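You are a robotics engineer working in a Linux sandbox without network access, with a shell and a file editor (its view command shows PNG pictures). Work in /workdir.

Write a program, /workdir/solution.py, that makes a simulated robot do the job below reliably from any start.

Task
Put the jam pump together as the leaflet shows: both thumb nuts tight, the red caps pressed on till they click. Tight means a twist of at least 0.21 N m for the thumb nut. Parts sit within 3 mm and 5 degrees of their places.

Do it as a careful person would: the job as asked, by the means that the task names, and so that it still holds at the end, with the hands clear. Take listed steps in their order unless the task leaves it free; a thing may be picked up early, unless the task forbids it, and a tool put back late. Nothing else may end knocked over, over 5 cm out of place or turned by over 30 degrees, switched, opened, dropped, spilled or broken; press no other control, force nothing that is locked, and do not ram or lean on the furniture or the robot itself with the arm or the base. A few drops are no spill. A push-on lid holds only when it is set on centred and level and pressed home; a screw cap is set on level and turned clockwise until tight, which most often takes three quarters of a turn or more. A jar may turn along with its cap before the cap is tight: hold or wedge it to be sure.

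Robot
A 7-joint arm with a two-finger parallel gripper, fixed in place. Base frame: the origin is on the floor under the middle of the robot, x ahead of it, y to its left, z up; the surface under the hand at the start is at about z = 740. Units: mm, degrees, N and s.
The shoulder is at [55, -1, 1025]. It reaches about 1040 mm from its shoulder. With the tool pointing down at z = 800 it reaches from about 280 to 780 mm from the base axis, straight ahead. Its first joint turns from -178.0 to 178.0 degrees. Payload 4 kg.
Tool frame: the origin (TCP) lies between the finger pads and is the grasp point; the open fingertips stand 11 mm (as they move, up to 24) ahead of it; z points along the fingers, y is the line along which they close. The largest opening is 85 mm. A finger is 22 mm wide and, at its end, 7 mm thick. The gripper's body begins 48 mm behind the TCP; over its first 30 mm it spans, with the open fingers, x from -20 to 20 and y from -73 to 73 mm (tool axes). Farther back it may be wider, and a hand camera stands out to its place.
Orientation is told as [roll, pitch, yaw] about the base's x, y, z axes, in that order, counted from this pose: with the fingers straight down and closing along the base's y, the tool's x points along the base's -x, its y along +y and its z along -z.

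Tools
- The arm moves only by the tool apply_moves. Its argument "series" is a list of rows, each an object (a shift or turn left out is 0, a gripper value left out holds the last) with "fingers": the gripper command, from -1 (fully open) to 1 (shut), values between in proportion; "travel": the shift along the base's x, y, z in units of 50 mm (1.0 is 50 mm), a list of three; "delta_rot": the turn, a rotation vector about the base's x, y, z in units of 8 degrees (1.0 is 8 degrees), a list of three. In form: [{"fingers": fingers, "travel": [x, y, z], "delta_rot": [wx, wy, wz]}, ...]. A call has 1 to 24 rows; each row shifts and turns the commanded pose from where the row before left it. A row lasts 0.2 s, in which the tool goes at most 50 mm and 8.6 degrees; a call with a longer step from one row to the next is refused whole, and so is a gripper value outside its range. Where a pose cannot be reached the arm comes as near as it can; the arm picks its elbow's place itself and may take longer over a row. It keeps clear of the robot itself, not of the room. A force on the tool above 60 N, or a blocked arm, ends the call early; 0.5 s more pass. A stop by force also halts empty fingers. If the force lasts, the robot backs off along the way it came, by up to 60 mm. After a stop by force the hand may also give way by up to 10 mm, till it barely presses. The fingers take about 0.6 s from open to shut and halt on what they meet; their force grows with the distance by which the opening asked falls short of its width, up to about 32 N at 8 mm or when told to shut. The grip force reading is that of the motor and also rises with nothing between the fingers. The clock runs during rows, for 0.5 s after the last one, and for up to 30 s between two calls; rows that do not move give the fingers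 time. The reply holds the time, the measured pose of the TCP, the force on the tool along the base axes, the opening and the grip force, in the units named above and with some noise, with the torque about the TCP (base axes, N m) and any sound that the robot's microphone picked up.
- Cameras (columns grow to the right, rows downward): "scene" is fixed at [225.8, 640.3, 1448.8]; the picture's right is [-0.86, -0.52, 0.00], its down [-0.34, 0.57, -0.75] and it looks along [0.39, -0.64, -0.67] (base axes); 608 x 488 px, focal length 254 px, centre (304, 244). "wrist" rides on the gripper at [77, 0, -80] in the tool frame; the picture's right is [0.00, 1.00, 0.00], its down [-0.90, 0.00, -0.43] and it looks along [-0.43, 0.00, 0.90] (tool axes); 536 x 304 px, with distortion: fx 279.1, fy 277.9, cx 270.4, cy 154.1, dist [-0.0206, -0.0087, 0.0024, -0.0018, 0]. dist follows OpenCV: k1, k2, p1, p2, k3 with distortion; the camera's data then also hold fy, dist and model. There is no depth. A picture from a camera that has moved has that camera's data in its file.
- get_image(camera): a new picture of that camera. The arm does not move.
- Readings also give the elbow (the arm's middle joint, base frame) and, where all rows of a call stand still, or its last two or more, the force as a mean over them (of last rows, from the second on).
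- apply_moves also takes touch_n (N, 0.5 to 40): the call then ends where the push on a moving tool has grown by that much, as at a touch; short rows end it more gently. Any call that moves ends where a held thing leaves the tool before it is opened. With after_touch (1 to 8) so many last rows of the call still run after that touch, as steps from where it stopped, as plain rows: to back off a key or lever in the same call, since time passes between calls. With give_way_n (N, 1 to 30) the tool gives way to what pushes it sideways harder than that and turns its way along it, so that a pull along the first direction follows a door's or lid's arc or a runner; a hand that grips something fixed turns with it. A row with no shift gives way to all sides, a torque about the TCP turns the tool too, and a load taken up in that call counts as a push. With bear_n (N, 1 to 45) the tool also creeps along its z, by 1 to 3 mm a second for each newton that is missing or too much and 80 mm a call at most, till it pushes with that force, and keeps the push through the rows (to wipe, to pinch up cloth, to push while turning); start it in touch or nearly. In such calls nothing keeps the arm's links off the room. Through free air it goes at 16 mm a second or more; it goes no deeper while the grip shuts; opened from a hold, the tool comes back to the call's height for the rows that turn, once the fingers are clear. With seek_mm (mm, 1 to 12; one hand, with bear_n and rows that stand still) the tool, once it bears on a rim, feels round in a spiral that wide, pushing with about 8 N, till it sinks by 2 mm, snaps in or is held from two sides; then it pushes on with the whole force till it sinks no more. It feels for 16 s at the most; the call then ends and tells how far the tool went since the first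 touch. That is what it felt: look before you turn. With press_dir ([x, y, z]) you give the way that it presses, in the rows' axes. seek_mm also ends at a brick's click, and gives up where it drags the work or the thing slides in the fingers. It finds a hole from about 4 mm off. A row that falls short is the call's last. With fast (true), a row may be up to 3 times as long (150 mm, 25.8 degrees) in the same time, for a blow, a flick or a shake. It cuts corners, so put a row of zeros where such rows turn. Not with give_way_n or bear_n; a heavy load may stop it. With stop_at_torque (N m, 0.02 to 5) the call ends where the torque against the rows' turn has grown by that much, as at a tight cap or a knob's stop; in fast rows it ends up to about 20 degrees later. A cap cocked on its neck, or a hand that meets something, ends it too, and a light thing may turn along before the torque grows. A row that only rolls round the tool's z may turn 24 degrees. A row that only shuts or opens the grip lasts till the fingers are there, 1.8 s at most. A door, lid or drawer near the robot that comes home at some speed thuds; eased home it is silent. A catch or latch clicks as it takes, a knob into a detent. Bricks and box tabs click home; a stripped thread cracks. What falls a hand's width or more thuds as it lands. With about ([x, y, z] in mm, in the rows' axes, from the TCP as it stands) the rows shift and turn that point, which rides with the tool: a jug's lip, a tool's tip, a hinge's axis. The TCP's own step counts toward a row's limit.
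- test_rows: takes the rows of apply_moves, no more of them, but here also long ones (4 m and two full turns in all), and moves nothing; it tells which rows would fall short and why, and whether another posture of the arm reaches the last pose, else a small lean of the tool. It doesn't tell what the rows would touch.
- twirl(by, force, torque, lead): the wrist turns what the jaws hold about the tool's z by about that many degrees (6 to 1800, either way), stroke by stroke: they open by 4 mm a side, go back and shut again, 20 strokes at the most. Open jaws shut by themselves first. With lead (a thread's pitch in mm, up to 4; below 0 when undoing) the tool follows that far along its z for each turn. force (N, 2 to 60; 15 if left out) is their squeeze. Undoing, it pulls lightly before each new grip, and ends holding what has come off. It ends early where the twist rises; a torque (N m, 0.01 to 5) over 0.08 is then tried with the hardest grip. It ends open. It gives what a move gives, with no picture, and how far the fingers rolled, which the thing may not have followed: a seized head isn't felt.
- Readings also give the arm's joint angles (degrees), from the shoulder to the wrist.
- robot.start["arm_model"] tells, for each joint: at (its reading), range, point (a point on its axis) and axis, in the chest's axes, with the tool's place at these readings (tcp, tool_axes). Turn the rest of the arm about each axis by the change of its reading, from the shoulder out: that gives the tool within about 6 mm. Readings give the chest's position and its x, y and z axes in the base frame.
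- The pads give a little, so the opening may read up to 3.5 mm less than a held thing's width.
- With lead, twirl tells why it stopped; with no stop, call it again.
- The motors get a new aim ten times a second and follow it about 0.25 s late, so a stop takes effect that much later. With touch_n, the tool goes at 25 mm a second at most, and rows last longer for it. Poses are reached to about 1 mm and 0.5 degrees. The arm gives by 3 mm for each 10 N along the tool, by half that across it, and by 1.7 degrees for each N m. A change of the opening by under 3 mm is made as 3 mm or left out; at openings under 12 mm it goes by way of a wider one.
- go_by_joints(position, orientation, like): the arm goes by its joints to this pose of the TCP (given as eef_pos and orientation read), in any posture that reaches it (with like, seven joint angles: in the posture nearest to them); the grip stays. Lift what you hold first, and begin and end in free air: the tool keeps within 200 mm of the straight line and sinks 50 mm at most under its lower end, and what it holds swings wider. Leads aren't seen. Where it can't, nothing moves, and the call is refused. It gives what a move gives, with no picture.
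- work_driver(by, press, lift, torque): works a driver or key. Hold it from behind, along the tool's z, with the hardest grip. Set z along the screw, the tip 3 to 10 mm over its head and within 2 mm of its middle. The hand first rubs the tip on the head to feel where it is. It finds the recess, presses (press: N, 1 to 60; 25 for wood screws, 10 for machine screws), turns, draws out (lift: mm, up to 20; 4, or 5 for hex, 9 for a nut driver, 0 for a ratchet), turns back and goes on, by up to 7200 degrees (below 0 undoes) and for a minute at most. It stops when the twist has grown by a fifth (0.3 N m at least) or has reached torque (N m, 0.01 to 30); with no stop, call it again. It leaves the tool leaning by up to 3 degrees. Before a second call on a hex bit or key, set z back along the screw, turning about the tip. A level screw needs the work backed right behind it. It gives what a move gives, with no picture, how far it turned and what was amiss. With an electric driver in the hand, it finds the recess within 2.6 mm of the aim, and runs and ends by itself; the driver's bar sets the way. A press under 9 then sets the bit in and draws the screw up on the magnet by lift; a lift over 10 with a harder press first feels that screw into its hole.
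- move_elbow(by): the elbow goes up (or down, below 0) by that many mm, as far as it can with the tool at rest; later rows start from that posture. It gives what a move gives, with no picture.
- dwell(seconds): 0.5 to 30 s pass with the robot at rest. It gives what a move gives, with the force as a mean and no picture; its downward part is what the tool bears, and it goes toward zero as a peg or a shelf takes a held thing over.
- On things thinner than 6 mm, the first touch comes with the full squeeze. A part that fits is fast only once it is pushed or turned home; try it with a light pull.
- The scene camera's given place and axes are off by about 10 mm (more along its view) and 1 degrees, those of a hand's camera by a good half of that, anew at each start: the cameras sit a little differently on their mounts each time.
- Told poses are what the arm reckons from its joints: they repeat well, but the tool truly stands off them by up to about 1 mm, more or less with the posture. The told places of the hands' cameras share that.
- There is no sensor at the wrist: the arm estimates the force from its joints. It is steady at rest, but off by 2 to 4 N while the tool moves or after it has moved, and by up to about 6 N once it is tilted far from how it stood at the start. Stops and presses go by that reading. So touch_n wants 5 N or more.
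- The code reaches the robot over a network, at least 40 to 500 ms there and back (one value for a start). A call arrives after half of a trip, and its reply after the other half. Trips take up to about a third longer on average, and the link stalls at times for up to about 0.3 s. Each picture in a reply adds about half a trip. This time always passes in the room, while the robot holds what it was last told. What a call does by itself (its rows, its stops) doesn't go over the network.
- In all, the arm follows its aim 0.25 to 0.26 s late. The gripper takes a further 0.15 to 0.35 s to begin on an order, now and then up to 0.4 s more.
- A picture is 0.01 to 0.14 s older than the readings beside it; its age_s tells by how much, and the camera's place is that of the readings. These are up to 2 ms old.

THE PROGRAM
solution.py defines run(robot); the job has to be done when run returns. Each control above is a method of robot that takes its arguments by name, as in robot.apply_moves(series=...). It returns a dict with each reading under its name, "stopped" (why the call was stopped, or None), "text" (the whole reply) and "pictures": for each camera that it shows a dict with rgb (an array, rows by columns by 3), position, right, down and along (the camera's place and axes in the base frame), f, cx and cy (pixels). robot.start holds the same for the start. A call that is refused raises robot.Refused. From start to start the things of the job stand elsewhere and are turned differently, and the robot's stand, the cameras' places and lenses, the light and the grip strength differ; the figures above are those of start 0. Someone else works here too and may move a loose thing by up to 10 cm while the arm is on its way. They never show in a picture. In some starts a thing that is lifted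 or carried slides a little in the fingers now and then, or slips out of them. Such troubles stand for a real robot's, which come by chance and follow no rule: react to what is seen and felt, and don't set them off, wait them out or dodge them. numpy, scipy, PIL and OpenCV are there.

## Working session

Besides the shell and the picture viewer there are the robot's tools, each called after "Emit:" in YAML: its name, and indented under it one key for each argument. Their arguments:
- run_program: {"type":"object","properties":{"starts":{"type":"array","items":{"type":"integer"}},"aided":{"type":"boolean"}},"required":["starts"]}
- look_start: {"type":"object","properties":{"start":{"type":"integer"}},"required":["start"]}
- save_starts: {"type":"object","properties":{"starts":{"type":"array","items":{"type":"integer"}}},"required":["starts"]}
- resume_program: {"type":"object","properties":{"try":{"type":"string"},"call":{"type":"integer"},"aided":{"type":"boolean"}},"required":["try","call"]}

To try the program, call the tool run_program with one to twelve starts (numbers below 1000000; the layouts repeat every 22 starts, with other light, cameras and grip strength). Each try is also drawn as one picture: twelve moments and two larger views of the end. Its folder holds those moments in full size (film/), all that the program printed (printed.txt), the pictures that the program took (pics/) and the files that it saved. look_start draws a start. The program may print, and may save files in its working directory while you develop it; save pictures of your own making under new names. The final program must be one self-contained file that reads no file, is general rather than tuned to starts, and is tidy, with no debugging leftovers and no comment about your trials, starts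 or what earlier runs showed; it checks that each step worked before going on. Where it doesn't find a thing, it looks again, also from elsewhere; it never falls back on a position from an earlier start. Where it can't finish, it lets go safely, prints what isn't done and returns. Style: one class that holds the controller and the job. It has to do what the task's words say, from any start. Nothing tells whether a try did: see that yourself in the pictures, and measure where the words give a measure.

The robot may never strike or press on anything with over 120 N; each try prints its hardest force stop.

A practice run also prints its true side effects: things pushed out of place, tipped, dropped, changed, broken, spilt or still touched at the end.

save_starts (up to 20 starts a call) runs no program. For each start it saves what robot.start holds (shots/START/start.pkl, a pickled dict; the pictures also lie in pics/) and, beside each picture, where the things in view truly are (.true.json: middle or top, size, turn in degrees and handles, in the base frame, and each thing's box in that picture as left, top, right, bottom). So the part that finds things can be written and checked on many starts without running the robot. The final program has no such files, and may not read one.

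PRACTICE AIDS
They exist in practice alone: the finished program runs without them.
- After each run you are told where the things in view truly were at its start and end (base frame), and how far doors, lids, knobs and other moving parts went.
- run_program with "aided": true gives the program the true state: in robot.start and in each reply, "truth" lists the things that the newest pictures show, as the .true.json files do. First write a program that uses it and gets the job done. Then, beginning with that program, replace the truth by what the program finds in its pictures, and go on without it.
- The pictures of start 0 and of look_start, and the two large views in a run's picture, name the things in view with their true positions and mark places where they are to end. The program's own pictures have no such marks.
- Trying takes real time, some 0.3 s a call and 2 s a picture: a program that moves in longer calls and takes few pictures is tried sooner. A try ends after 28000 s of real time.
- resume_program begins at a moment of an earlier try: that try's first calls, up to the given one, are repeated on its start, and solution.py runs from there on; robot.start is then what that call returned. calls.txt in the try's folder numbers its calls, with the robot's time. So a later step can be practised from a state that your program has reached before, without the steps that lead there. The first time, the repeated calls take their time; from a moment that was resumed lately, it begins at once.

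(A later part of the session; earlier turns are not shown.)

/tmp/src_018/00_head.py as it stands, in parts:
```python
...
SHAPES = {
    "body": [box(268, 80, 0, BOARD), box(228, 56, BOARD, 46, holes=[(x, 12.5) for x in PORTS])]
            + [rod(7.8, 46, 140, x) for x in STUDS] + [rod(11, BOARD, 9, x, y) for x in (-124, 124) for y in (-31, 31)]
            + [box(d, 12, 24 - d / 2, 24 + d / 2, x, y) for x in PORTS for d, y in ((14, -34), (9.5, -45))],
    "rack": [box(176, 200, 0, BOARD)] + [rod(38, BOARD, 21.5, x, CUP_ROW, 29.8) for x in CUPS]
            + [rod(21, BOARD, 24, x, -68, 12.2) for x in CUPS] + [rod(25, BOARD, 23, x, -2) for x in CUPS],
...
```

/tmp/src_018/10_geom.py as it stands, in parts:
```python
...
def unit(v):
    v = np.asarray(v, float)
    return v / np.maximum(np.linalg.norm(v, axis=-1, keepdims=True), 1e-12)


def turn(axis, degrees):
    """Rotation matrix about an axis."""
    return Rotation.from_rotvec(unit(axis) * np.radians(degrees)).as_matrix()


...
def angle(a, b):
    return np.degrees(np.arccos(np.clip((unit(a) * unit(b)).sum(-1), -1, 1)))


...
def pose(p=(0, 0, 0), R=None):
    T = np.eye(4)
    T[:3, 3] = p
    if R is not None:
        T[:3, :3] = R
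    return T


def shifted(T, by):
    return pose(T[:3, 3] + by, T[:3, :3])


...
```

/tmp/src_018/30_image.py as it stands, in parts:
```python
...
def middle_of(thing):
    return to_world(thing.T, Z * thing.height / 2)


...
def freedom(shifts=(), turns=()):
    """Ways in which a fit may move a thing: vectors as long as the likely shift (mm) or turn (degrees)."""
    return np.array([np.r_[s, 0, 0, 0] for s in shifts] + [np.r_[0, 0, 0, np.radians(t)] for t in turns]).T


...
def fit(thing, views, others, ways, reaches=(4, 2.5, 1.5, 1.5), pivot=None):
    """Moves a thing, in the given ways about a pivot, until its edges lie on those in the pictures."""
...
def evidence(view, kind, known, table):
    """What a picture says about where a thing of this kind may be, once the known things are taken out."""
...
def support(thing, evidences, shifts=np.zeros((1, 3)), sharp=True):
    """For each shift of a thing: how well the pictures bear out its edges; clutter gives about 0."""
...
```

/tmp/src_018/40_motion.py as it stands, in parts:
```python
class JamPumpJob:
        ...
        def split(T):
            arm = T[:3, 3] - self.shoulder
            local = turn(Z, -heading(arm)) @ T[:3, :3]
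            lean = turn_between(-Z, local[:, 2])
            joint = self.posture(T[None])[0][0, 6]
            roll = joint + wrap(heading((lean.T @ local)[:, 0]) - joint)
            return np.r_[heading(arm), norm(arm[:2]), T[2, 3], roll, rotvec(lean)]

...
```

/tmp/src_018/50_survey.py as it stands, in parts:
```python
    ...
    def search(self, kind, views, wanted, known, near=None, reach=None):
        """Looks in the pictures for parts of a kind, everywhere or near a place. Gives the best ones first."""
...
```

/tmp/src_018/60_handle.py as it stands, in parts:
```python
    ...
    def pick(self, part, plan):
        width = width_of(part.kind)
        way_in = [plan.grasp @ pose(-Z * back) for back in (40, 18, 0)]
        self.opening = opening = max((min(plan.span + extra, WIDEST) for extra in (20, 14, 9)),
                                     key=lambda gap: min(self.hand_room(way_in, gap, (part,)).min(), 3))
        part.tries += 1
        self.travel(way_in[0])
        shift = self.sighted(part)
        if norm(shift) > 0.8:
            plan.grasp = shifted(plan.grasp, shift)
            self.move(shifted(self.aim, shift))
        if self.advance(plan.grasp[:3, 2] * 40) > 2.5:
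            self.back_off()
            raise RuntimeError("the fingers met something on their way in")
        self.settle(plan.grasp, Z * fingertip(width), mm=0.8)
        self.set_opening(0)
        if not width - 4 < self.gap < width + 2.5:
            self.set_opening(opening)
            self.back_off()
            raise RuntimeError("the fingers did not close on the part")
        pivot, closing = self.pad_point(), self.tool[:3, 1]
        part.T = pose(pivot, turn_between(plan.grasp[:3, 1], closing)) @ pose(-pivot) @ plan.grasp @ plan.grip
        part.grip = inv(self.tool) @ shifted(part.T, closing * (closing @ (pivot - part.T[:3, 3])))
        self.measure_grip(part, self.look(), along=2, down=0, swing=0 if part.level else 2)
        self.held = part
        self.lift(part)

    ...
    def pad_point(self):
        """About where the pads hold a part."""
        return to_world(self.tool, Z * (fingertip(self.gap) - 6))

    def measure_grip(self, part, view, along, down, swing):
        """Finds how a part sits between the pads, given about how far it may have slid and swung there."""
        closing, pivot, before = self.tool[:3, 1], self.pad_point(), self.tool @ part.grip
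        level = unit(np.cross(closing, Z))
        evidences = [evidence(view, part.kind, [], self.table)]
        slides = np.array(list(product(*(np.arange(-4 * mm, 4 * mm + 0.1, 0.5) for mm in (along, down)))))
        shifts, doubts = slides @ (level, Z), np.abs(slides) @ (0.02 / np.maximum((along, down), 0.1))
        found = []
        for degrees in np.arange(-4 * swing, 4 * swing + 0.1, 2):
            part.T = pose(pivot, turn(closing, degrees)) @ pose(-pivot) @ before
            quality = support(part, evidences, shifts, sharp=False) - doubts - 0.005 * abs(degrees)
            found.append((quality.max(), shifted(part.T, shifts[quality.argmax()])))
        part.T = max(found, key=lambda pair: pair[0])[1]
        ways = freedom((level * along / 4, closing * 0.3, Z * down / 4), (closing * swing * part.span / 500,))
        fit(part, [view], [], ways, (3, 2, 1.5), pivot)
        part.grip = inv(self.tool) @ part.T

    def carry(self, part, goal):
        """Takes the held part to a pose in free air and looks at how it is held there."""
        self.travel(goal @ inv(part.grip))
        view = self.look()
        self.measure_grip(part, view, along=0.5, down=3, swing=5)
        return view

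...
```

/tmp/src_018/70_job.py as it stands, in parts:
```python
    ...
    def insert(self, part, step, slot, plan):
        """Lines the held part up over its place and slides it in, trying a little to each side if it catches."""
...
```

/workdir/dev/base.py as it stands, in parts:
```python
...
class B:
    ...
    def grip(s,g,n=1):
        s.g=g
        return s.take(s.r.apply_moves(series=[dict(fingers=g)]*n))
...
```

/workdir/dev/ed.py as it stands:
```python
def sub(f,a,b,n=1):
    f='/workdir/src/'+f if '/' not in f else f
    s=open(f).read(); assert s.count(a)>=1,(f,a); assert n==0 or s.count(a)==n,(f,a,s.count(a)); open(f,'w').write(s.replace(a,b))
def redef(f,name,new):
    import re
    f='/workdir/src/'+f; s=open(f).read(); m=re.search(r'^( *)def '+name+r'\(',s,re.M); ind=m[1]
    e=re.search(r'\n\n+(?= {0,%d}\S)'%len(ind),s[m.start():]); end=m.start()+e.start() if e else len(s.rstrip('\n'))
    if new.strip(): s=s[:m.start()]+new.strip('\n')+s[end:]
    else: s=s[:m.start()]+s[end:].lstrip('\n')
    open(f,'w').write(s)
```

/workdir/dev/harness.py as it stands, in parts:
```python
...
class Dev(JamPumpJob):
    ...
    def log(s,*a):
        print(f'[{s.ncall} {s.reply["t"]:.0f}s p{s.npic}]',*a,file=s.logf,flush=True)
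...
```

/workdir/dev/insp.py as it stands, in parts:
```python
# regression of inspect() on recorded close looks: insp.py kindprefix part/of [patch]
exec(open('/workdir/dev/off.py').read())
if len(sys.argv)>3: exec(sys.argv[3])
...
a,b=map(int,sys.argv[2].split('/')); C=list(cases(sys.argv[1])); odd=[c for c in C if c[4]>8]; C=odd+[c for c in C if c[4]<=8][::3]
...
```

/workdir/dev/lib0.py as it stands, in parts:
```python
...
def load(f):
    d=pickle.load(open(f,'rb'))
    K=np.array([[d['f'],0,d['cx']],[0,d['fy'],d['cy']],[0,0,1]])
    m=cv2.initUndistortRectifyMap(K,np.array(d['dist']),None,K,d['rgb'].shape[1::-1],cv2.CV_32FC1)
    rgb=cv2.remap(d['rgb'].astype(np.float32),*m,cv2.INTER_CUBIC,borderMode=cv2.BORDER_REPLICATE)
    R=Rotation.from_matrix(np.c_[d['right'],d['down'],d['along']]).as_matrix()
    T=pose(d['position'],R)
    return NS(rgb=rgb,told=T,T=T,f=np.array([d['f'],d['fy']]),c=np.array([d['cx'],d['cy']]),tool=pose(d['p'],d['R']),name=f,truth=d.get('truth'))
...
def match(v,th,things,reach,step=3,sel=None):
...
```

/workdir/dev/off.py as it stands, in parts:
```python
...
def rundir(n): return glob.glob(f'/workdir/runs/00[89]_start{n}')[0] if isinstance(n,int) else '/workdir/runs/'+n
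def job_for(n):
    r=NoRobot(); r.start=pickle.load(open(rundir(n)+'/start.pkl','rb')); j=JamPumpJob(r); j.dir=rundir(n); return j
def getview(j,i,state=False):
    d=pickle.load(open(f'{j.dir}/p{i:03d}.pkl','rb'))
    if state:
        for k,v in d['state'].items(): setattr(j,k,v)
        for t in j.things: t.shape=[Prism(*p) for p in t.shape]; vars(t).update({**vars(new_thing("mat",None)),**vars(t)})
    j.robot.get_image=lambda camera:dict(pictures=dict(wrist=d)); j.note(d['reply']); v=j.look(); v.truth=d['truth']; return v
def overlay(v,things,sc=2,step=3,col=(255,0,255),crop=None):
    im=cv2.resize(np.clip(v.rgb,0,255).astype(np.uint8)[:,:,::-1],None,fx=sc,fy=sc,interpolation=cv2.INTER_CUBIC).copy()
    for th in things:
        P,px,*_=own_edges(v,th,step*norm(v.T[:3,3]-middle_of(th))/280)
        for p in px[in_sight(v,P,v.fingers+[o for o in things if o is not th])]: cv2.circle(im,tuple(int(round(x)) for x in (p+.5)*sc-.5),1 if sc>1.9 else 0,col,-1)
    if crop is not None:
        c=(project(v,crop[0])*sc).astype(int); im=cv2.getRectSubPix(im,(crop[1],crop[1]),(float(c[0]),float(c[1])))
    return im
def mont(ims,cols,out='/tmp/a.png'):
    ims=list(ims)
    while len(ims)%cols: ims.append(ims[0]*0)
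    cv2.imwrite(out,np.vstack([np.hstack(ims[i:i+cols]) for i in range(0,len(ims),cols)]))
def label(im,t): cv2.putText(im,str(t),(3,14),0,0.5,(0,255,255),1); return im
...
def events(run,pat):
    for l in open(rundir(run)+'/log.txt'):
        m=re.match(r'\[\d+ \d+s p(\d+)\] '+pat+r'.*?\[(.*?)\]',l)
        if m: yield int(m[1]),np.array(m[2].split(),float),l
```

```bash
cd /workdir; cat dev/insp.py | head -30; cat > dev/grip.py <<'E'
exec(open('/workdir/dev/off.py').read())
k,n=map(int,sys.argv[2].split('/')); exec(sys.argv[3]); c=0
for run in sorted(r.split('/')[-1] for r in glob.glob('/workdir/runs/01[3-9]_*')+glob.glob('/workdir/runs/02*')):
    j=None
    for l in open(rundir(run)+'/log.txt'):
        m=re.match(r'\[\d+ \d+s p(\d+)\] GRIP 3 .*ERR',l)
        if not m: continue
        c+=1
        if c%n!=k: continue
        j=j or job_for(run); i=int(m[1])-1
        d=pickle.load(open(f'{j.dir}/p{i:03d}.pkl','rb'))
        if not re.search(sys.argv[1],d['state']['held'].kind): continue
        v=getview(j,i,True); p=j.held
        for t in j.things:
            if t.kind in SHAPES: t.shape=SHAPES[t.kind]
        p.T=j.tool@p.grip; t=min([t for t in v.truth if t['name']==p.kind],key=lambda t:norm(t['centre']-middle_of(p)))
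        def err():
            a=angle(p.T[:3,2],Z); b=t['tilt']
            if len(p.shape)==1: a,b=min(a,180-a),min(b,180-b)
            return np.r_[middle_of(p)-t['centre'],a-b]
        e0=err(); j.travel=lambda T:None; j.look=lambda:v; j.carry(p,p.T); del j.look; e1=err()
        print(run[1:3]+'_'+run[9:],i,p.kind[:5].replace(' ',''),*np.round(np.r_[e0,e1],1),flush=True)
E
cat > dev/pg.sh <<'E'
#!/bin/bash
export OMP_NUM_THREADS=1 OPENBLAS_NUM_THREADS=1
cd /workdir; python3 dev/grip.py "$1" 0/2 "${2:-pass}" > /tmp/o0 2>&1 & python3 dev/grip.py "$1" 1/2 "${2:-pass}" > /tmp/o1 2>&1; wait
cat /tmp/o0 /tmp/o1 | sort -k3,3 -k1,2 | awk 'function b(x,y,z,t){return (x*x+y*y>3.2||z*z>4||t*t>7)} NF!=11{print;next} {n[$3]++; a=b($4,$5,$6,$7); c=b($8,$9,$10,$11); A[$3]+=a; C[$3]+=c; if(a||c) print $0,(c?(a?"STILL":"WORSE"):"fixed")} END{for(k in n) printf "%s %d/%d->%d; ",k,n[k],A[k],C[k]; print ""}'
E
chmod +x dev/pg.sh; time dev/pg.sh .
```

```text
# regression of inspect() on recorded close looks: insp.py kindprefix part/of [patch]
exec(open('/workdir/dev/off.py').read())
if len(sys.argv)>3: exec(sys.argv[3])
def cases(pref):
    for d in sorted(glob.glob('/workdir/runs/01[3-9]*')+glob.glob('/workdir/runs/0[2-9]*')):
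        if d.endswith('014_start2'): continue
        for l in open(d+'/log.txt'):
            m=re.match(r'\[\d+ \d+s p(\d+)\] INSPECT (\w+) ('+pref+r').*?\[(.*?)\].*ERR \[(.*?)\] tilt (\d+)',l)
            if m and norm(np.array(m[5].split(),float))<14: yield d.split('/')[-1],int(m[1]),[k for k in CLEARLY if k.startswith(m[3])][0],np.array(m[4].split(),float)-np.array(m[5].split(),float),int(m[6])
a,b=map(int,sys.argv[2].split('/')); C=list(cases(sys.argv[1])); odd=[c for c in C if c[4]>8]; C=odd+[c for c in C if c[4]<=8][::3]
for run,i,kind,c,tilt in C[a::b]:
    j=job_for(run); V=[getview(j,i-1,True),getview(j,i-2)]
    part=min(j.of_kind(kind),key=lambda p:norm(middle_of(p)-c)); O=j.all_but(part); t=time.time()
    F=j.search(kind,V,1,O,c+(3,-2,0),22)
    print(run[1:3]+run[9:],i,kind[:5],tilt,'->',*[f'{angle(p.T[:3,2],Z):.0f}/{heading(p.T[:3,2]):.0f} e{(middle_of(p)-c).round(1)} q{p.quality:.2f}{"fL"[p.level]}' for p in F[:1]],f'{time.time()-t:.0f}s',flush=True)
13_0 31 check 1.8 0.3 0.8 -0.7 1.8 0.3 0.7 -0.7 STILL
13_3 27 check 0.4 -0.0 4.4 0.2 -0.0 -0.0 0.4 1.7 fixed
13_7 39 check 1.0 -0.5 0.1 0.2 0.8 0.4 -0.0 3.7 WORSE
14_0 20 check -0.6 0.9 -2.2 -0.8 -0.6 0.9 -2.1 -0.8 STILL
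14_0 27 check 1.1 0.1 0.1 0.1 0.5 -0.3 -0.1 3.8 WORSE
14_2 100 check -1.3 -2.7 -0.7 -0.9 -1.3 -2.2 -0.2 0.9 STILL
14_2 41 check -2.5 -1.0 -0.4 -0.7 -2.6 -0.7 -0.2 -0.7 STILL
14_2 59 check -0.7 0.1 1.3 -5.7 -1.6 0.6 0.4 -1.9 fixed
14_2 99 check -0.6 -2.6 -0.6 -0.9 -0.8 -2.0 -0.1 0.8 STILL
16_2 34 check 0.1 -0.8 -0.6 0.3 -0.4 -1.4 -0.7 4.0 WORSE
16_21 28 check 2.7 2.8 1.8 -12.9 2.7 2.7 2.2 -12.9 STILL
16_21 29 check 2.3 3.2 1.6 -12.9 1.8 2.3 1.2 -6.9 STILL
18_29 39 check 0.4 1.1 3.6 -0.8 0.2 1.5 -0.6 1.1 fixed
18_33 27 check 0.8 0.4 -0.5 -0.6 0.2 -0.1 -0.5 3.1 WORSE
18_33 34 check 0.1 0.3 -0.4 0.2 -0.5 -0.2 -0.4 4.0 WORSE
18_41 27 check -0.8 0.7 2.8 -3.8 -0.8 0.6 0.3 -3.8 STILL
18_41 34 check 0.6 -0.3 3.3 0.2 1.3 -0.4 0.5 3.7 STILL
18_48 32 check -0.4 -0.4 -0.4 0.2 -0.3 -1.1 -0.4 3.6 WORSE
18_5 27 check -0.2 0.2 0.2 -0.9 -0.3 -0.5 -0.1 2.7 WORSE
13_3 83 clamp 0.3 -0.2 2.8 -0.9 0.2 -0.3 0.2 -0.2 fixed
13_7 91 clamp -0.1 0.6 0.6 -2.9 -0.2 0.5 0.4 -2.9 STILL
14_10 93 clamp 0.1 0.1 0.2 -5.7 0.1 0.1 0.4 -5.5 STILL
14_2 164 clamp -0.8 -3.5 0.3 0.3 -0.8 -3.3 0.8 0.6 STILL
14_2 165 clamp -0.8 -6.7 -3.8 -28.4 -0.6 -5.4 -6.9 -6.3 STILL
16_21 95 clamp -0.2 0.0 0.6 -3.0 -0.1 -0.1 0.9 0.2 fixed
18_10 83 clamp 1.1 -0.5 0.3 -6.0 1.2 -0.5 0.7 -5.8 STILL
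18_29 89 clamp -0.7 -0.2 0.0 -3.6 -0.6 -0.2 0.7 -3.6 STILL
18_29 90 clamp -0.5 0.1 1.1 -4.4 -0.4 0.4 1.3 0.4 fixed
13_3 41 cylin -1.0 -0.2 1.3 0.3 -0.6 -0.3 -0.3 5.7 WORSE
13_5 41 cylin -1.0 0.1 -2.2 0.1 -1.1 0.1 -0.8 0.4 fixed
13_5 48 cylin -0.3 0.3 -2.1 -0.8 -0.3 0.3 -0.8 -0.6 fixed
13_5 55 cylin -0.7 0.8 -2.7 0.2 -0.7 0.7 -1.3 0.2 fixed
14_2 118 cylin -2.9 -2.1 -0.6 0.1 -2.8 -1.8 -0.4 0.2 STILL
14_2 125 cylin -3.1 -1.7 -1.3 -0.9 -3.1 -1.4 -1.1 -1.0 STILL
16_18 64 cylin 0.6 1.6 0.9 -5.8 0.4 1.0 0.1 -4.7 STILL
16_18 65 cylin 0.0 0.7 -0.6 -8.8 -0.5 -0.4 0.4 -7.0 STILL
16_4 111 cylin -0.2 -0.1 -0.2 -2.8 -0.1 0.1 -0.9 -2.8 STILL
18_10 55 cylin 1.3 0.6 -2.1 0.3 1.3 0.5 -1.2 0.8 fixed
18_33 41 cylin -2.6 -1.3 1.2 -0.5 -2.4 -1.2 2.3 -0.5 STILL
18_41 51 cylin -4.5 1.2 -0.1 0.1 -2.6 0.6 2.2 11.8 STILL
18_41 52 cylin -2.4 1.0 2.7 -7.8 -2.3 0.9 2.1 -6.5 STILL
18_41 53 cylin -2.8 1.6 2.1 -8.9 -2.8 1.6 2.1 -8.8 STILL
18_41 54 cylin -2.6 1.5 1.5 -8.8 -2.6 1.5 1.5 -8.9 STILL
18_41 55 cylin -1.4 -1.2 0.9 -10.9 -1.6 -1.3 1.7 -9.8 STILL
18_5 67 cylin 0.1 -0.9 2.1 -0.9 -0.1 -0.7 2.2 -0.5 STILL
13_7 67 pisto 0.1 0.4 2.9 0.1 0.2 0.4 -0.2 0.1 fixed
13_7 77 pisto 0.7 -0.6 2.5 -0.5 0.6 -0.4 0.5 -0.2 fixed
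13_7 84 pisto 0.4 -0.1 -0.4 0.3 0.2 0.2 -4.3 2.1 WORSE
14_10 69 pisto 0.6 0.2 0.2 0.2 0.6 -0.0 2.5 1.8 WORSE
14_10 79 pisto 0.6 -0.1 0.4 0.3 0.6 -0.2 2.1 0.1 WORSE
14_2 132 pisto -2.8 0.9 -0.1 0.3 -2.7 1.1 0.1 0.3 STILL
14_2 147 pisto -2.4 -0.2 -0.2 0.2 -2.3 0.1 1.2 0.4 STILL
14_2 157 pisto -2.3 -0.8 -2.6 -1.8 -1.5 -0.4 1.7 -0.0 fixed
16_2 81 pisto -0.2 -1.8 -0.5 -0.6 -0.1 -1.8 -0.7 -0.5 STILL
16_21 71 pisto 0.8 -1.0 1.1 0.1 1.2 -0.4 4.0 1.6 WORSE
16_21 78 pisto 0.1 -0.1 0.4 0.3 0.3 0.6 3.5 1.8 WORSE
17_18 71 pisto -0.3 -0.3 -1.7 -0.4 -0.3 -0.3 -2.8 0.0 WORSE
17_7 59 pisto 0.2 0.8 -0.7 0.2 0.0 -0.1 0.1 3.8 WORSE
17_7 60 pisto 0.7 -1.2 0.3 3.9 0.8 -1.2 0.3 3.6 STILL
18_29 67 pisto -0.1 0.7 3.2 0.2 -0.1 0.6 2.5 0.1 STILL
18_29 74 pisto 0.4 1.5 0.7 0.4 0.3 1.0 2.3 1.6 WORSE
18_29 82 pisto -0.2 0.4 5.7 0.1 -0.3 0.7 1.9 0.4 fixed
18_33 62 pisto -0.3 -0.8 -0.5 0.2 0.0 -0.4 3.5 2.3 WORSE
18_33 63 pisto 0.1 -0.1 3.4 -1.9 0.5 0.3 3.7 -1.7 STILL
18_33 64 pisto 0.7 0.2 4.4 -1.7 1.1 0.6 4.9 -1.5 STILL
18_33 65 pisto 0.6 1.2 4.7 -2.0 0.7 1.2 5.1 -2.0 STILL
18_33 66 pisto 0.9 0.2 4.4 -1.9 1.2 0.5 4.2 -1.4 STILL
18_33 78 pisto 0.8 0.9 0.2 0.2 0.7 0.4 2.9 1.9 WORSE
18_33 85 pisto 0.2 0.3 0.4 0.2 0.1 -0.1 2.5 1.8 WORSE
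18_39 62 pisto 0.0 -0.8 0.2 0.1 0.3 -0.4 2.9 1.9 WORSE
18_41 74 pisto 0.5 1.0 2.2 0.2 0.5 0.9 -0.8 0.2 fixed
18_41 88 pisto -0.8 -0.1 -0.6 0.3 0.8 -0.0 7.1 3.8 WORSE
18_41 89 pisto -0.2 1.0 7.2 -0.6 0.3 1.0 5.5 0.4 STILL
18_41 90 pisto 0.3 0.1 5.0 -0.6 0.8 0.2 3.7 0.6 STILL
18_41 91 pisto 0.6 0.4 4.4 -1.8 0.6 0.3 4.3 -1.6 STILL
18_41 92 pisto 0.6 -0.0 3.5 -0.9 0.9 -0.4 4.9 0.4 STILL
13_7 13 rodc -0.4 -0.8 -0.3 0.0 -0.4 -1.2 -2.3 4.0 WORSE
14_0 112 rodc 1.9 0.7 -1.9 -0.8 1.8 0.8 -1.6 -0.8 STILL
14_0 113 rodc 2.5 0.9 -1.3 -2.8 2.0 0.8 -0.8 -2.8 STILL
14_0 125 rodc 0.3 -0.1 -0.7 0.2 -0.1 0.8 -10.7 19.8 WORSE
14_10 128 rodc 1.2 -0.3 -2.7 -0.7 1.1 -0.4 0.4 2.9 STILL
14_2 249 rodc 1.7 0.0 -1.8 0.2 1.9 -0.3 -1.3 1.8 WORSE
14_2 262 rodc -2.3 -1.0 -0.5 -0.6 -3.5 -0.8 -10.4 19.4 STILL
14_2 269 rodc -0.7 -0.4 2.0 -6.8 -0.3 -0.7 3.2 -6.9 STILL
14_2 270 rodc -0.9 -0.9 1.6 -9.8 -0.7 -0.7 2.0 -7.9 STILL
14_2 271 rodc -0.8 0.1 0.4 -9.8 -0.8 0.7 0.3 -7.9 STILL
14_2 272 rodc -0.9 0.7 0.6 -8.7 -0.7 0.9 0.8 -6.8 STILL
14_2 273 rodc -1.5 1.1 0.3 -8.7 -1.3 1.2 0.2 -8.7 STILL
16_18 136 rodc -0.1 0.5 -1.1 0.1 -0.1 0.3 -0.4 4.1 WORSE
16_18 151 rodc -3.6 0.8 -0.6 -88.9 -3.1 0.6 -1.1 -71.0 STILL
16_18 152 rodc -1.3 2.1 -1.3 -68.9 -1.4 2.0 -1.7 -68.9 STILL
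16_18 157 rodc 0.0 0.4 -1.0 -1.0 0.0 0.4 -0.9 5.0 WORSE
16_18 164 rodc 1.0 0.6 1.6 -3.8 1.2 1.1 1.6 -3.8 STILL
16_2 123 rodc -0.5 -1.0 -1.3 0.2 -0.5 -1.1 -1.1 6.1 WORSE
16_2 130 rodc -0.8 -0.5 -1.2 0.2 -0.7 -0.6 -0.5 4.2 WORSE
16_2 137 rodc 0.7 -0.5 -0.8 0.3 -0.3 -0.2 -11.5 18.1 WORSE
16_21 152 rodc 0.4 0.5 -0.5 0.2 0.1 0.9 -0.5 4.0 WORSE
16_21 159 rodc -0.2 0.3 -0.3 -0.6 -0.1 0.3 0.1 2.7 WORSE
16_21 166 rodc -0.0 -0.6 -0.9 0.2 -0.1 -0.7 -0.3 3.9 WORSE
17_18 46 rodc 0.7 1.8 -3.0 -0.1 1.0 2.3 -1.2 -6.0 STILL
17_18 51 rodc 0.6 0.7 0.1 -1.9 1.3 2.0 0.6 -1.9 WORSE
17_18 52 rodc 2.8 1.2 -0.0 2.2 2.7 1.2 0.0 2.2 STILL
17_18 58 rodc -0.3 0.3 -1.4 1.9 -1.5 -0.6 -9.9 18.1 WORSE
17_2 37 rodc -0.4 -1.3 -2.9 0.0 -0.3 -1.4 -2.8 -0.0 STILL
17_2 43 rodc 0.0 -1.4 -0.7 1.8 0.1 -1.4 -0.5 3.9 WORSE
17_4 45 rodc 0.5 -1.2 -3.2 -1.8 0.4 -1.2 -3.2 -1.8 STILL
17_4 46 rodc -1.3 -0.6 -3.1 0.6 -1.4 -0.8 -3.1 -0.4 STILL
17_7 13 rodc 0.1 0.9 0.7 -1.9 -0.2 1.5 0.1 8.1 WORSE
17_7 46 rodc -0.2 0.7 -1.0 0.3 -1.0 1.4 -11.6 13.9 WORSE
17_7 47 rodc -1.4 -0.2 -11.4 13.7 -1.4 -0.2 -11.5 13.8 STILL
18_10 121 rodc 1.3 0.4 -2.3 -1.7 1.2 0.1 -0.9 4.0 STILL
18_10 128 rodc 0.5 0.2 -0.4 0.1 0.3 0.1 0.4 3.9 WORSE
18_10 135 rodc 1.3 -0.4 -0.6 0.2 1.1 -0.2 2.2 2.1 WORSE
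18_29 125 rodc -0.4 -0.2 1.8 -0.8 -0.4 0.2 1.9 5.2 WORSE
18_29 132 rodc 0.4 1.2 0.8 -3.9 0.5 1.0 -10.4 8.0 STILL
18_29 139 rodc 0.7 1.8 -0.9 0.1 0.9 2.7 -9.6 19.9 STILL
18_33 127 rodc 0.2 -0.0 -0.3 0.1 1.2 0.3 -8.2 20.0 WORSE
18_33 146 rodc 0.9 0.3 -0.8 0.1 1.0 0.1 0.2 4.0 WORSE
18_39 118 rodc 0.3 0.4 -1.2 0.2 0.2 0.3 -1.1 4.2 WORSE
18_39 125 rodc 0.3 -0.3 -0.8 0.1 0.1 -0.2 -8.1 20.1 WORSE
18_41 143 rodc 0.3 0.8 -0.5 -4.9 0.2 0.8 -0.7 -4.9 STILL
18_41 162 rodc 0.7 0.0 0.7 -6.9 0.6 0.1 0.7 -5.1 STILL
18_48 130 rodc 1.2 -0.4 -0.7 0.1 1.0 -0.8 -0.2 5.9 WORSE
18_5 151 rodc 0.2 -0.1 -1.5 0.1 -0.7 0.2 -12.7 15.9 WORSE
18_67 127 rodc -1.0 0.2 -2.9 0.4 -1.0 0.2 -2.1 0.4 STILL
18_67 141 rodc -0.0 -0.3 -1.5 0.0 -0.6 -0.0 -12.1 8.0 WORSE
14_2 16 seat -1.4 -3.2 -0.3 0.2 -1.3 -2.9 0.1 0.3 STILL
14_2 17 seat -0.8 -2.4 0.0 -0.7 -0.8 -2.4 0.1 -0.8 STILL
14_2 18 seat -1.6 -2.4 0.9 0.1 -1.6 -2.3 1.0 0.2 STILL
14_2 19 seat -1.3 -2.1 0.3 -0.8 -1.3 -2.1 0.3 -0.9 STILL
14_2 20 seat -1.4 -2.7 0.4 0.3 -1.3 -2.7 0.4 0.3 STILL
16_4 20 seat 0.1 0.3 -0.2 -3.7 0.1 0.1 -0.1 0.1 fixed
16_4 21 seat 0.2 0.8 -0.1 -2.9 0.1 0.7 0.2 0.3 fixed
16_4 48 seat -0.1 0.2 -0.4 -2.8 -0.1 0.3 0.3 -2.6 fixed
16_4 49 seat -0.5 -0.1 -0.2 -3.0 -0.6 -0.0 -0.2 -1.9 fixed
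16_4 50 seat 0.3 -0.0 -0.5 -2.9 0.3 -0.0 -0.4 -2.8 STILL
17_4 26 seat -0.1 0.0 -0.6 -2.9 -0.1 0.1 -0.3 -0.3 fixed
13_3 149 thumb 0.5 0.3 -0.7 -3.0 0.0 0.5 -0.8 -2.9 STILL
13_3 150 thumb 0.1 0.4 -1.3 -2.7 -0.3 0.6 -1.7 -2.8 STILL
13_3 151 thumb -0.3 -0.4 -1.7 -2.9 -0.3 -0.3 -1.7 -2.9 STILL
13_3 152 thumb -0.5 -0.0 -1.3 -2.8 -0.5 -0.0 -1.2 -2.9 STILL
13_3 153 thumb -1.1 0.0 -1.9 -2.9 -1.1 0.0 -1.9 -2.9 STILL
13_3 154 thumb -0.9 0.3 -1.2 -2.9 -0.9 0.3 -1.2 -2.9 STILL
13_3 155 thumb -1.3 0.7 -1.9 -2.8 -1.3 0.7 -1.9 -2.8 STILL
13_3 156 thumb -0.5 0.6 -2.0 -2.8 -0.5 0.6 -2.0 -2.8 STILL
13_3 157 thumb -0.4 0.7 -2.1 -2.7 -0.4 0.7 -2.0 -2.6 fixed
13_3 162 thumb -0.1 -0.7 -0.9 -3.9 -0.0 -0.7 -1.3 -2.3 fixed
13_3 163 thumb 0.1 -0.5 -0.4 -3.8 0.0 -0.5 -0.2 -2.1 fixed
13_3 164 thumb -0.1 -0.6 -0.5 -6.0 -0.1 -0.6 -0.3 -5.8 STILL
13_3 165 thumb 0.0 -0.7 -1.0 -5.8 0.0 -0.7 -1.0 -5.6 STILL
13_3 166 thumb 0.1 -0.9 -0.4 -4.8 0.1 -0.9 -0.4 -4.8 STILL
13_3 167 thumb -0.3 -0.8 -0.7 -4.9 -0.3 -0.8 -0.6 -5.0 STILL
13_3 168 thumb -0.0 -0.8 -0.0 -5.0 -0.0 -0.8 -0.0 -4.9 STILL
13_3 169 thumb -0.2 -0.7 -1.0 -4.8 -0.3 -0.8 -1.1 -3.4 STILL
13_3 170 thumb 0.1 -0.9 -0.4 -5.7 0.1 -0.9 -0.3 -5.9 STILL
13_3 171 thumb -0.5 -0.2 -0.0 -5.7 -0.5 -0.3 -0.2 -5.6 STILL
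13_3 177 thumb 0.2 -0.6 -1.1 -4.6 0.2 -0.8 -0.5 1.5 fixed
13_3 191 thumb -0.3 -0.2 -1.4 -4.7 -0.4 -0.2 -1.4 -2.8 STILL
13_3 192 thumb -0.4 -0.7 -0.3 -3.7 -0.6 -0.8 -0.3 -0.6 fixed
13_3 193 thumb -0.6 -1.0 -1.0 -3.8 -0.7 -1.1 -1.1 -2.1 fixed
13_3 197 thumb -0.7 -0.2 -2.1 -1.8 -0.7 -0.2 -2.1 -1.9 STILL
13_3 90 thumb 279.3 241.2 148.1 0.1 279.3 241.2 147.6 2.1 STILL
13_5 106 thumb 0.7 1.5 -2.2 0.3 0.7 1.5 -2.2 0.5 STILL
13_5 107 thumb 0.7 1.8 -2.7 0.2 0.6 1.8 -2.6 0.4 STILL
13_5 108 thumb 0.6 1.6 -2.4 0.2 0.6 1.6 -2.4 0.3 STILL
13_5 109 thumb 0.1 2.3 -2.2 -0.7 0.1 2.4 -2.2 -0.9 STILL
13_5 110 thumb -0.0 1.8 -1.6 0.1 -0.0 1.9 -1.6 0.5 STILL
13_5 111 thumb 0.8 1.6 -2.8 -1.0 0.8 1.6 -2.8 -0.6 STILL
13_5 112 thumb 0.8 2.4 -1.9 -0.6 0.9 2.4 -1.9 -0.6 STILL
13_5 113 thumb 1.6 1.7 -2.2 -1.3 1.6 1.7 -2.3 -1.5 STILL
13_5 119 thumb -0.8 1.0 -1.0 -0.7 -0.8 0.8 -1.0 2.9 WORSE
13_5 120 thumb -0.1 0.0 -0.9 -2.9 -0.1 0.1 -1.0 -2.9 STILL
13_5 141 thumb -2.4 0.1 -1.4 -3.1 -2.2 0.1 -2.3 -0.2 STILL
13_5 149 thumb -0.6 1.0 -2.1 -2.0 -0.6 1.0 -2.2 -1.9 STILL
13_5 152 thumb -1.3 1.4 -1.3 -1.9 -1.4 1.4 -1.3 -1.8 STILL
13_5 154 thumb -1.2 0.7 -2.3 -1.8 -1.2 0.7 -2.3 -1.8 STILL
13_5 155 thumb -0.9 1.5 -2.3 -2.9 -1.0 1.5 -2.3 -2.8 STILL
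13_5 160 thumb 0.1 0.9 -0.8 -0.8 -0.6 -2.0 -0.2 19.2 WORSE
13_5 161 thumb -0.4 -2.1 -1.0 -18.6 -0.4 -2.5 -9.4 -18.6 STILL
13_7 106 thumb 0.2 1.4 -1.1 0.2 0.3 1.9 -1.5 0.4 WORSE
13_7 107 thumb 0.0 1.4 -2.4 0.2 0.0 1.4 -2.4 0.2 STILL
13_7 108 thumb 0.6 1.5 -2.2 0.2 0.6 1.4 -2.1 0.4 STILL
13_7 109 thumb 0.3 2.0 -1.8 0.3 0.3 2.0 -1.7 0.3 STILL
13_7 110 thumb 0.4 1.6 -2.5 0.2 0.4 1.6 -2.4 0.4 STILL
13_7 111 thumb 0.8 1.8 -2.5 0.3 0.8 1.8 -2.5 0.3 STILL
13_7 158 thumb 0.3 0.7 -0.6 -2.8 0.3 0.7 -0.5 -2.5 fixed
13_7 159 thumb -0.4 0.3 -1.7 -7.9 -0.4 0.2 -2.1 -7.8 STILL
13_7 160 thumb -0.8 0.1 -1.4 -6.9 -0.7 0.1 -1.6 -6.7 STILL
13_7 161 thumb -0.5 0.9 -1.7 -6.8 -0.4 1.0 -2.3 -5.0 STILL
13_7 162 thumb 0.3 0.4 -2.5 -8.9 0.3 0.3 -1.7 -8.9 STILL
13_7 163 thumb -0.7 -0.7 -1.7 -8.0 -0.7 -0.9 -1.6 -5.8 STILL
13_7 164 thumb -0.9 -0.6 -2.1 -5.0 -0.8 -0.6 -1.8 -4.9 STILL
13_7 165 thumb -0.7 -0.8 -1.5 -4.8 -0.6 -0.9 -1.4 -4.7 STILL
13_7 166 thumb 0.5 -0.4 -1.2 -4.6 0.5 -0.4 -1.1 -4.6 STILL
13_7 172 thumb -0.0 0.3 -0.5 -2.8 -0.2 0.1 0.0 1.3 fixed
13_7 173 thumb -0.2 -0.3 -0.2 -2.7 -0.3 -0.5 0.1 1.4 fixed
13_7 174 thumb -0.4 0.4 -0.3 -3.7 -0.3 0.5 -0.5 0.6 fixed
13_7 175 thumb 0.3 0.5 -0.3 -2.7 0.2 0.3 0.2 1.1 fixed
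13_7 176 thumb -0.0 0.5 -0.2 -3.0 -0.2 0.3 0.2 1.4 fixed
13_7 177 thumb -0.2 -0.6 0.1 -3.8 0.0 -0.4 0.1 0.5 fixed
13_7 178 thumb 0.2 -0.1 -0.8 -3.8 0.1 -0.3 -0.4 0.2 fixed
13_7 180 thumb 0.5 0.3 -0.0 -4.6 0.4 0.3 -0.1 -4.5 STILL
13_7 186 thumb -0.1 0.3 -0.9 -2.7 -0.1 0.3 -0.8 -2.7 STILL
13_7 191 thumb 0.0 1.0 -0.5 -3.9 0.0 1.0 -0.5 -3.7 STILL
13_7 192 thumb 0.1 0.8 -0.4 -3.5 0.1 0.8 -0.3 -3.5 STILL
13_7 193 thumb 0.0 0.4 -0.6 -2.7 -0.0 0.4 -0.6 -2.8 STILL
13_7 200 thumb 0.2 -0.1 -1.9 0.1 0.7 0.8 -2.7 0.3 WORSE
13_7 201 thumb 1.0 2.0 -2.0 -1.6 1.0 2.1 -1.8 -1.6 STILL
13_7 202 thumb 1.3 1.9 -1.8 -1.7 1.4 1.9 -1.8 -1.7 STILL
13_7 203 thumb 0.8 1.8 -3.0 -0.7 0.9 1.8 -2.9 -0.7 STILL
13_7 204 thumb 0.9 1.5 -2.5 -1.7 0.8 1.6 -2.4 -1.6 STILL
13_7 205 thumb 1.6 1.7 -2.9 -2.6 1.5 1.7 -2.8 -2.7 STILL
13_7 206 thumb 1.3 1.3 -3.0 -2.7 1.3 1.3 -3.0 -2.7 STILL
13_7 207 thumb 1.3 1.9 -2.9 -1.6 1.3 1.9 -2.9 -1.6 STILL
13_7 208 thumb 0.7 1.2 -2.2 -1.5 0.7 1.2 -2.0 -1.6 fixed
13_7 213 thumb 0.2 0.0 0.1 -2.8 0.4 0.3 -0.3 3.0 STILL
13_7 214 thumb 0.4 -0.0 -1.5 -4.8 0.3 0.1 -1.6 -4.8 STILL
13_7 215 thumb 0.0 0.1 -1.6 -4.8 0.1 0.1 -1.7 -4.8 STILL
13_7 216 thumb 0.5 0.6 -0.9 -4.8 0.6 0.7 -1.0 -4.8 STILL
13_7 217 thumb 0.4 -0.1 -1.0 -4.8 0.4 -0.1 -1.1 -4.8 STILL
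13_7 218 thumb 0.2 -0.0 -1.4 -4.8 0.2 -0.0 -1.4 -4.8 STILL
13_7 219 thumb 0.0 0.4 -1.4 -4.8 0.0 0.3 -1.7 -3.1 STILL
13_7 220 thumb -0.0 -0.0 -2.1 -6.7 0.0 0.1 -1.9 -5.0 STILL
13_7 221 thumb 0.1 0.4 -1.3 -4.7 0.2 0.5 -1.5 -4.7 STILL
13_7 222 thumb -0.6 0.2 -1.7 -4.5 -0.4 0.2 -1.7 -4.4 STILL
13_7 232 thumb 0.5 0.8 -1.1 -2.9 0.5 0.8 -1.1 -2.9 STILL
13_7 98 thumb 391.8 298.6 153.7 0.1 391.8 298.6 153.4 0.1 STILL
14_10 107 thumb -0.1 -0.3 1.6 -2.9 -0.4 -0.1 -1.0 -0.8 fixed
14_18 108 thumb 0.6 1.3 -0.1 -3.0 0.6 0.8 -0.4 -2.8 STILL
14_18 126 thumb 0.1 0.1 -1.0 -4.9 0.1 0.2 -1.0 -4.8 STILL
15_27 13 thumb 158.1 -6.7 154.5 0.1 158.1 -6.6 154.4 0.2 STILL
16_21 132 thumb 0.4 -195.9 26.4 0.1 0.4 -195.9 26.2 0.2 STILL
18_10 98 thumb -137.2 -138.6 27.5 0.1 -137.4 -138.1 27.0 0.2 STILL
18_33 107 thumb -138.9 -138.4 27.3 0.1 -138.8 -138.4 26.8 2.3 STILL
18_33 99 thumb 0.6 -0.2 -0.9 0.1 0.2 -1.7 -2.9 0.3 WORSE
18_41 111 thumb 316.8 94.8 156.0 0.1 316.9 94.7 155.9 0.2 STILL
18_48 103 thumb 0.6 -196.5 27.9 0.2 0.6 -196.5 27.7 0.6 STILL
14_2 238 yoke -1.0 -3.1 1.5 -10.9 -1.1 -2.9 -0.5 -9.9 STILL
14_2 239 yoke -1.0 -2.7 -0.2 -8.9 -1.1 -2.6 -0.7 -8.6 STILL
18_33 120 yoke -0.0 0.6 -0.2 -6.0 -0.0 0.6 -0.3 -5.7 STILL
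18_67 120 yoke -0.4 -0.6 -2.4 -1.8 -0.5 -0.4 -2.0 -1.2 fixed
yoke 15/4->3; cylin 68/16->13; check 64/12->16; seat 64/11->6; thumb 233/95->84; pisto 68/18->26; rodc 67/24->50; clamp 24/9->6; 
real	0m32.840s
user	1m1.222s
sys	0m3.273s
```

```bash
cd /workdir; sed -i "s#glob.glob('/workdir/runs/01\[3-9\]_\*')+#[r for r in glob.glob('/workdir/runs/01[3-9]_*') if not r.endswith('014_start2')]+#; s#        if not re.search(sys.argv\[1\],d\['state'\]\['held'\].kind): continue#        if not re.search(sys.argv[1],d['state']['held'].kind) or run<'016' and d['state']['held'].kind=='thumb nut': continue#; s#        e0=err();#        if norm(err()[:3])>30: continue\n        e0=err();#" dev/grip.py; cat > /tmp/t24.py <<'E'
exec(open('/workdir/dev/off.py').read())
ims=[]
for run,i in eval(sys.argv[1]):
    j=job_for('0'+run.replace('_','_start')); v=getview(j,i,True); p=j.held; p.shape=SHAPES[p.kind]; p.T=j.tool@p.grip
    sc=float(sys.argv[2]); ims.append(label(overlay(v,[p],sc,crop=(middle_of(p),400)),f'{run} {i} q{support(p,[evidence(v,p.kind,[],j.table)])[0]:.2f}'))
mont(ims,4)
E
python3 /tmp/t24.py "[('18_67',141),('18_5',151),('18_39',125),('18_33',127),('18_29',132),('18_29',139),('16_2',137),('18_48',130)]" 5
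```

```text
(no output)
```

View /tmp/a.png

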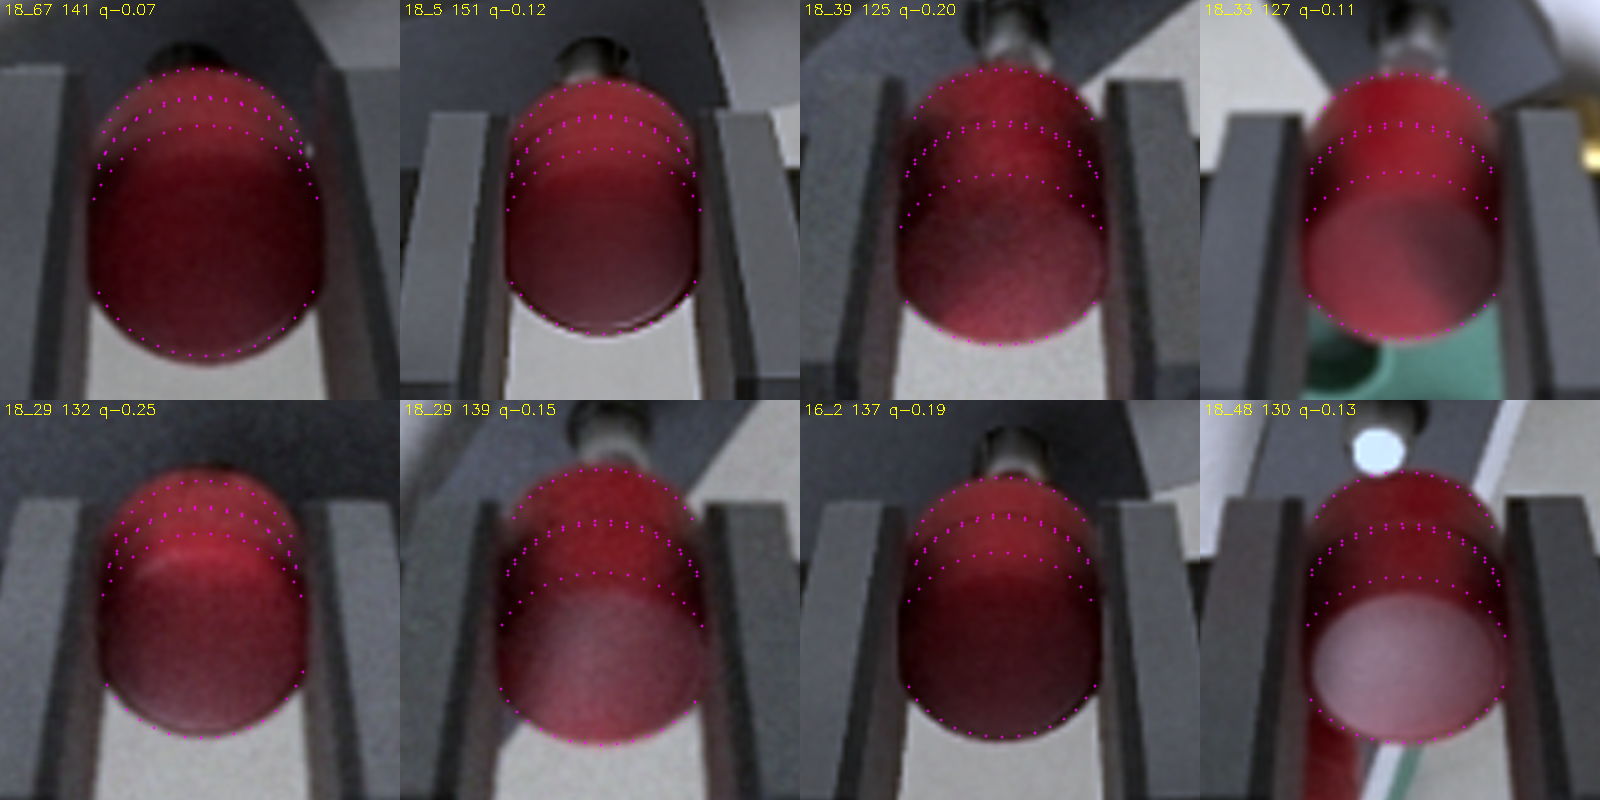

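```bash
cd /workdir; cat > /tmp/e.py <<'E'
import sys; sys.path.insert(0,'/workdir/dev')
from ed import *
redef('60_handle.py','measure_grip','''
    def measure_grip(self, part, view, along, down, swing):
        """Finds how a part sits between the pads, given about how far it may have slid and swung there."""
        closing, pivot, before = self.tool[:3, 1], self.pad_point(), self.tool @ part.grip
        level = unit(np.cross(closing, Z))
        seen = evidence(view, part.kind, [], self.table)
        seen.doubt *= DOUBT
        slides = np.array(list(product(np.arange(-4 * along, 4 * along + 0.1, 0.5), np.arange(0, 3 * down + 0.1, 0.5))))
        shifts, doubts = slides @ (level, -Z), np.abs(slides) @ (0.02 / np.maximum((along, down), 0.1))
        found = []
        for degrees in np.arange(-4 * swing, 4 * swing + 0.1, 2):
            part.T = pose(pivot, turn(closing, degrees)) @ pose(-pivot) @ before
            quality = support(part, [seen], shifts, sharp=False) - doubts - PERDEG * abs(degrees)
            found.append((quality.max(), shifted(part.T, shifts[quality.argmax()])))
        part.T = max(found, key=lambda pair: pair[0])[1]
        ways = freedom((level * along / 4, closing * 0.3, Z * down / DZ), (closing * swing * part.span / SW,))
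        fit(part, [view], [], ways, (3, 2, 1.5), pivot)
        part.grip = inv(self.tool) @ part.T
''')
sub('60_handle.py','along=0.5, down=3, swing=5)','along=0.5, down=3, swing=5 if part.span > 45 else SMALL)')
E
python3 /tmp/e.py; for v in "DOUBT=1;PERDEG=.005;DZ=4;SW=500;SMALL=5" "DOUBT=0;PERDEG=.005;DZ=4;SW=500;SMALL=0" "DOUBT=0;PERDEG=.01;DZ=20;SW=500;SMALL=0" "DOUBT=0.5;PERDEG=.01;DZ=20;SW=500;SMALL=0" "DOUBT=0;PERDEG=.015;DZ=10;SW=500;SMALL=2"; do echo $v; dev/pg.sh . "$v" | tail -1; done
```

```text
DOUBT=1;PERDEG=.005;DZ=4;SW=500;SMALL=5
yoke 13/2->1; cylin 65/14->10; check 60/8->15; seat 59/6->2; thumb 17/0->1; pisto 65/15->14; rodc 60/18->43; clamp 22/7->4; 
DOUBT=0;PERDEG=.005;DZ=4;SW=500;SMALL=0
yoke 13/2->1; cylin 65/14->12; check 60/8->5; seat 59/6->2; thumb 17/0->1; pisto 65/15->12; rodc 60/18->19; clamp 22/7->4; 
DOUBT=0;PERDEG=.01;DZ=20;SW=500;SMALL=0
yoke 13/2->2; cylin 65/14->12; check 60/8->5; seat 59/6->2; thumb 17/0->1; pisto 65/15->12; rodc 60/18->20; clamp 22/7->4; 
DOUBT=0.5;PERDEG=.01;DZ=20;SW=500;SMALL=0
yoke 13/2->2; cylin 65/14->12; check 60/8->5; seat 59/6->2; thumb 17/0->2; pisto 65/15->12; rodc 60/18->20; clamp 22/7->4; 
DOUBT=0;PERDEG=.015;DZ=10;SW=500;SMALL=2
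yoke 13/2->2; cylin 65/14->12; check 60/8->5; seat 59/6->2; thumb 17/0->1; pisto 65/15->11; rodc 60/18->22; clamp 22/7->4; 
```

```bash
cd /workdir; dev/pg.sh "pis|rod|check|thumb" "DOUBT=0;PERDEG=.01;DZ=6;SW=500;SMALL=0" | grep -v '^18_33 6[3-6]\|^18_41 \(89\|9[0-2]\)' | paste - - 
```

```text
13_0 31 check 1.8 0.3 0.8 -0.7 1.8 0.3 0.6 -0.7 STILL	13_3 27 check 0.4 -0.0 4.4 0.2 0.4 0.1 0.4 0.2 fixed
14_0 20 check -0.6 0.9 -2.2 -0.8 -0.6 0.9 -2.1 -0.8 STILL	16_21 28 check 2.7 2.8 1.8 -12.9 2.7 2.7 2.2 -12.9 STILL
16_21 29 check 2.3 3.2 1.6 -12.9 2.4 3.2 2.0 -12.9 STILL	18_29 39 check 0.4 1.1 3.6 -0.8 0.3 1.1 -0.6 -0.8 fixed
18_41 27 check -0.8 0.7 2.8 -3.8 -0.8 0.6 0.4 -3.8 STILL	18_41 34 check 0.6 -0.3 3.3 0.2 0.6 -0.4 0.9 0.2 fixed
13_7 67 pisto 0.1 0.4 2.9 0.1 0.2 0.4 -0.1 0.1 fixed	13_7 77 pisto 0.7 -0.6 2.5 -0.5 0.6 -0.4 0.4 -0.2 fixed
13_7 84 pisto 0.4 -0.1 -0.4 0.3 0.2 0.2 -4.3 2.1 WORSE	16_2 81 pisto -0.2 -1.8 -0.5 -0.6 -0.1 -1.8 -0.6 -0.5 STILL
17_18 71 pisto -0.3 -0.3 -1.7 -0.4 -0.3 -0.3 -2.8 0.0 WORSE	17_7 59 pisto 0.2 0.8 -0.7 0.2 0.0 -0.2 -0.1 4.6 WORSE
17_7 60 pisto 0.7 -1.2 0.3 3.9 0.8 -1.2 0.3 3.6 STILL	18_29 67 pisto -0.1 0.7 3.2 0.2 -0.1 0.6 2.6 0.1 STILL
18_29 74 pisto 0.4 1.5 0.7 0.4 0.3 2.0 0.5 1.6 WORSE	18_29 82 pisto -0.2 0.4 5.7 0.1 -0.3 0.7 1.9 0.4 fixed
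18_41 74 pisto 0.5 1.0 2.2 0.2 0.5 0.9 -0.7 0.2 fixed	14_0 112 rodc 1.9 0.7 -1.9 -0.8 1.8 0.8 -1.7 -0.8 STILL
14_0 113 rodc 2.5 0.9 -1.3 -2.8 2.5 0.9 -1.3 -2.8 STILL	14_10 128 rodc 1.2 -0.3 -2.7 -0.7 1.2 -0.3 -8.8 -0.7 STILL
16_18 143 rodc 0.0 -0.3 -1.8 0.2 -0.3 -0.6 -2.1 0.2 WORSE	16_18 151 rodc -3.6 0.8 -0.6 -88.9 -3.6 0.8 -8.5 -88.9 STILL
16_18 152 rodc -1.3 2.1 -1.3 -68.9 -1.4 2.0 -1.7 -68.9 STILL	16_18 164 rodc 1.0 0.6 1.6 -3.8 1.2 1.1 1.6 -3.8 STILL
17_18 46 rodc 0.7 1.8 -3.0 -0.1 0.7 1.7 -2.9 -0.1 STILL	17_18 52 rodc 2.8 1.2 -0.0 2.2 2.7 1.2 0.0 2.2 STILL
17_2 37 rodc -0.4 -1.3 -2.9 0.0 -0.3 -1.4 -2.8 0.0 STILL	17_4 45 rodc 0.5 -1.2 -3.2 -1.8 0.4 -1.2 -3.2 -1.8 STILL
17_4 46 rodc -1.3 -0.6 -3.1 0.6 -1.2 -0.6 -3.0 0.6 STILL	17_7 47 rodc -1.4 -0.2 -11.4 13.7 -1.4 -0.3 -11.5 13.7 STILL
18_10 121 rodc 1.3 0.4 -2.3 -1.7 1.5 0.9 -1.9 -1.7 fixed	18_29 132 rodc 0.4 1.2 0.8 -3.9 1.4 0.2 -7.8 -3.9 STILL
18_29 139 rodc 0.7 1.8 -0.9 0.1 0.8 1.7 -0.9 0.1 STILL	18_39 125 rodc 0.3 -0.3 -0.8 0.1 0.3 -0.4 -10.1 0.1 WORSE
18_41 143 rodc 0.3 0.8 -0.5 -4.9 0.2 0.8 -0.7 -4.9 STILL	18_41 162 rodc 0.7 0.0 0.7 -6.9 0.6 0.1 0.7 -6.9 STILL
18_67 127 rodc -1.0 0.2 -2.9 0.4 -1.0 0.3 -2.3 0.4 STILL	16_2 103 thumb -0.8 0.1 -1.9 -1.8 -1.1 0.5 -2.5 -1.8 WORSE
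check 60/8->5; thumb 17/0->1; pisto 65/15->12; rodc 60/18->19; 	
```

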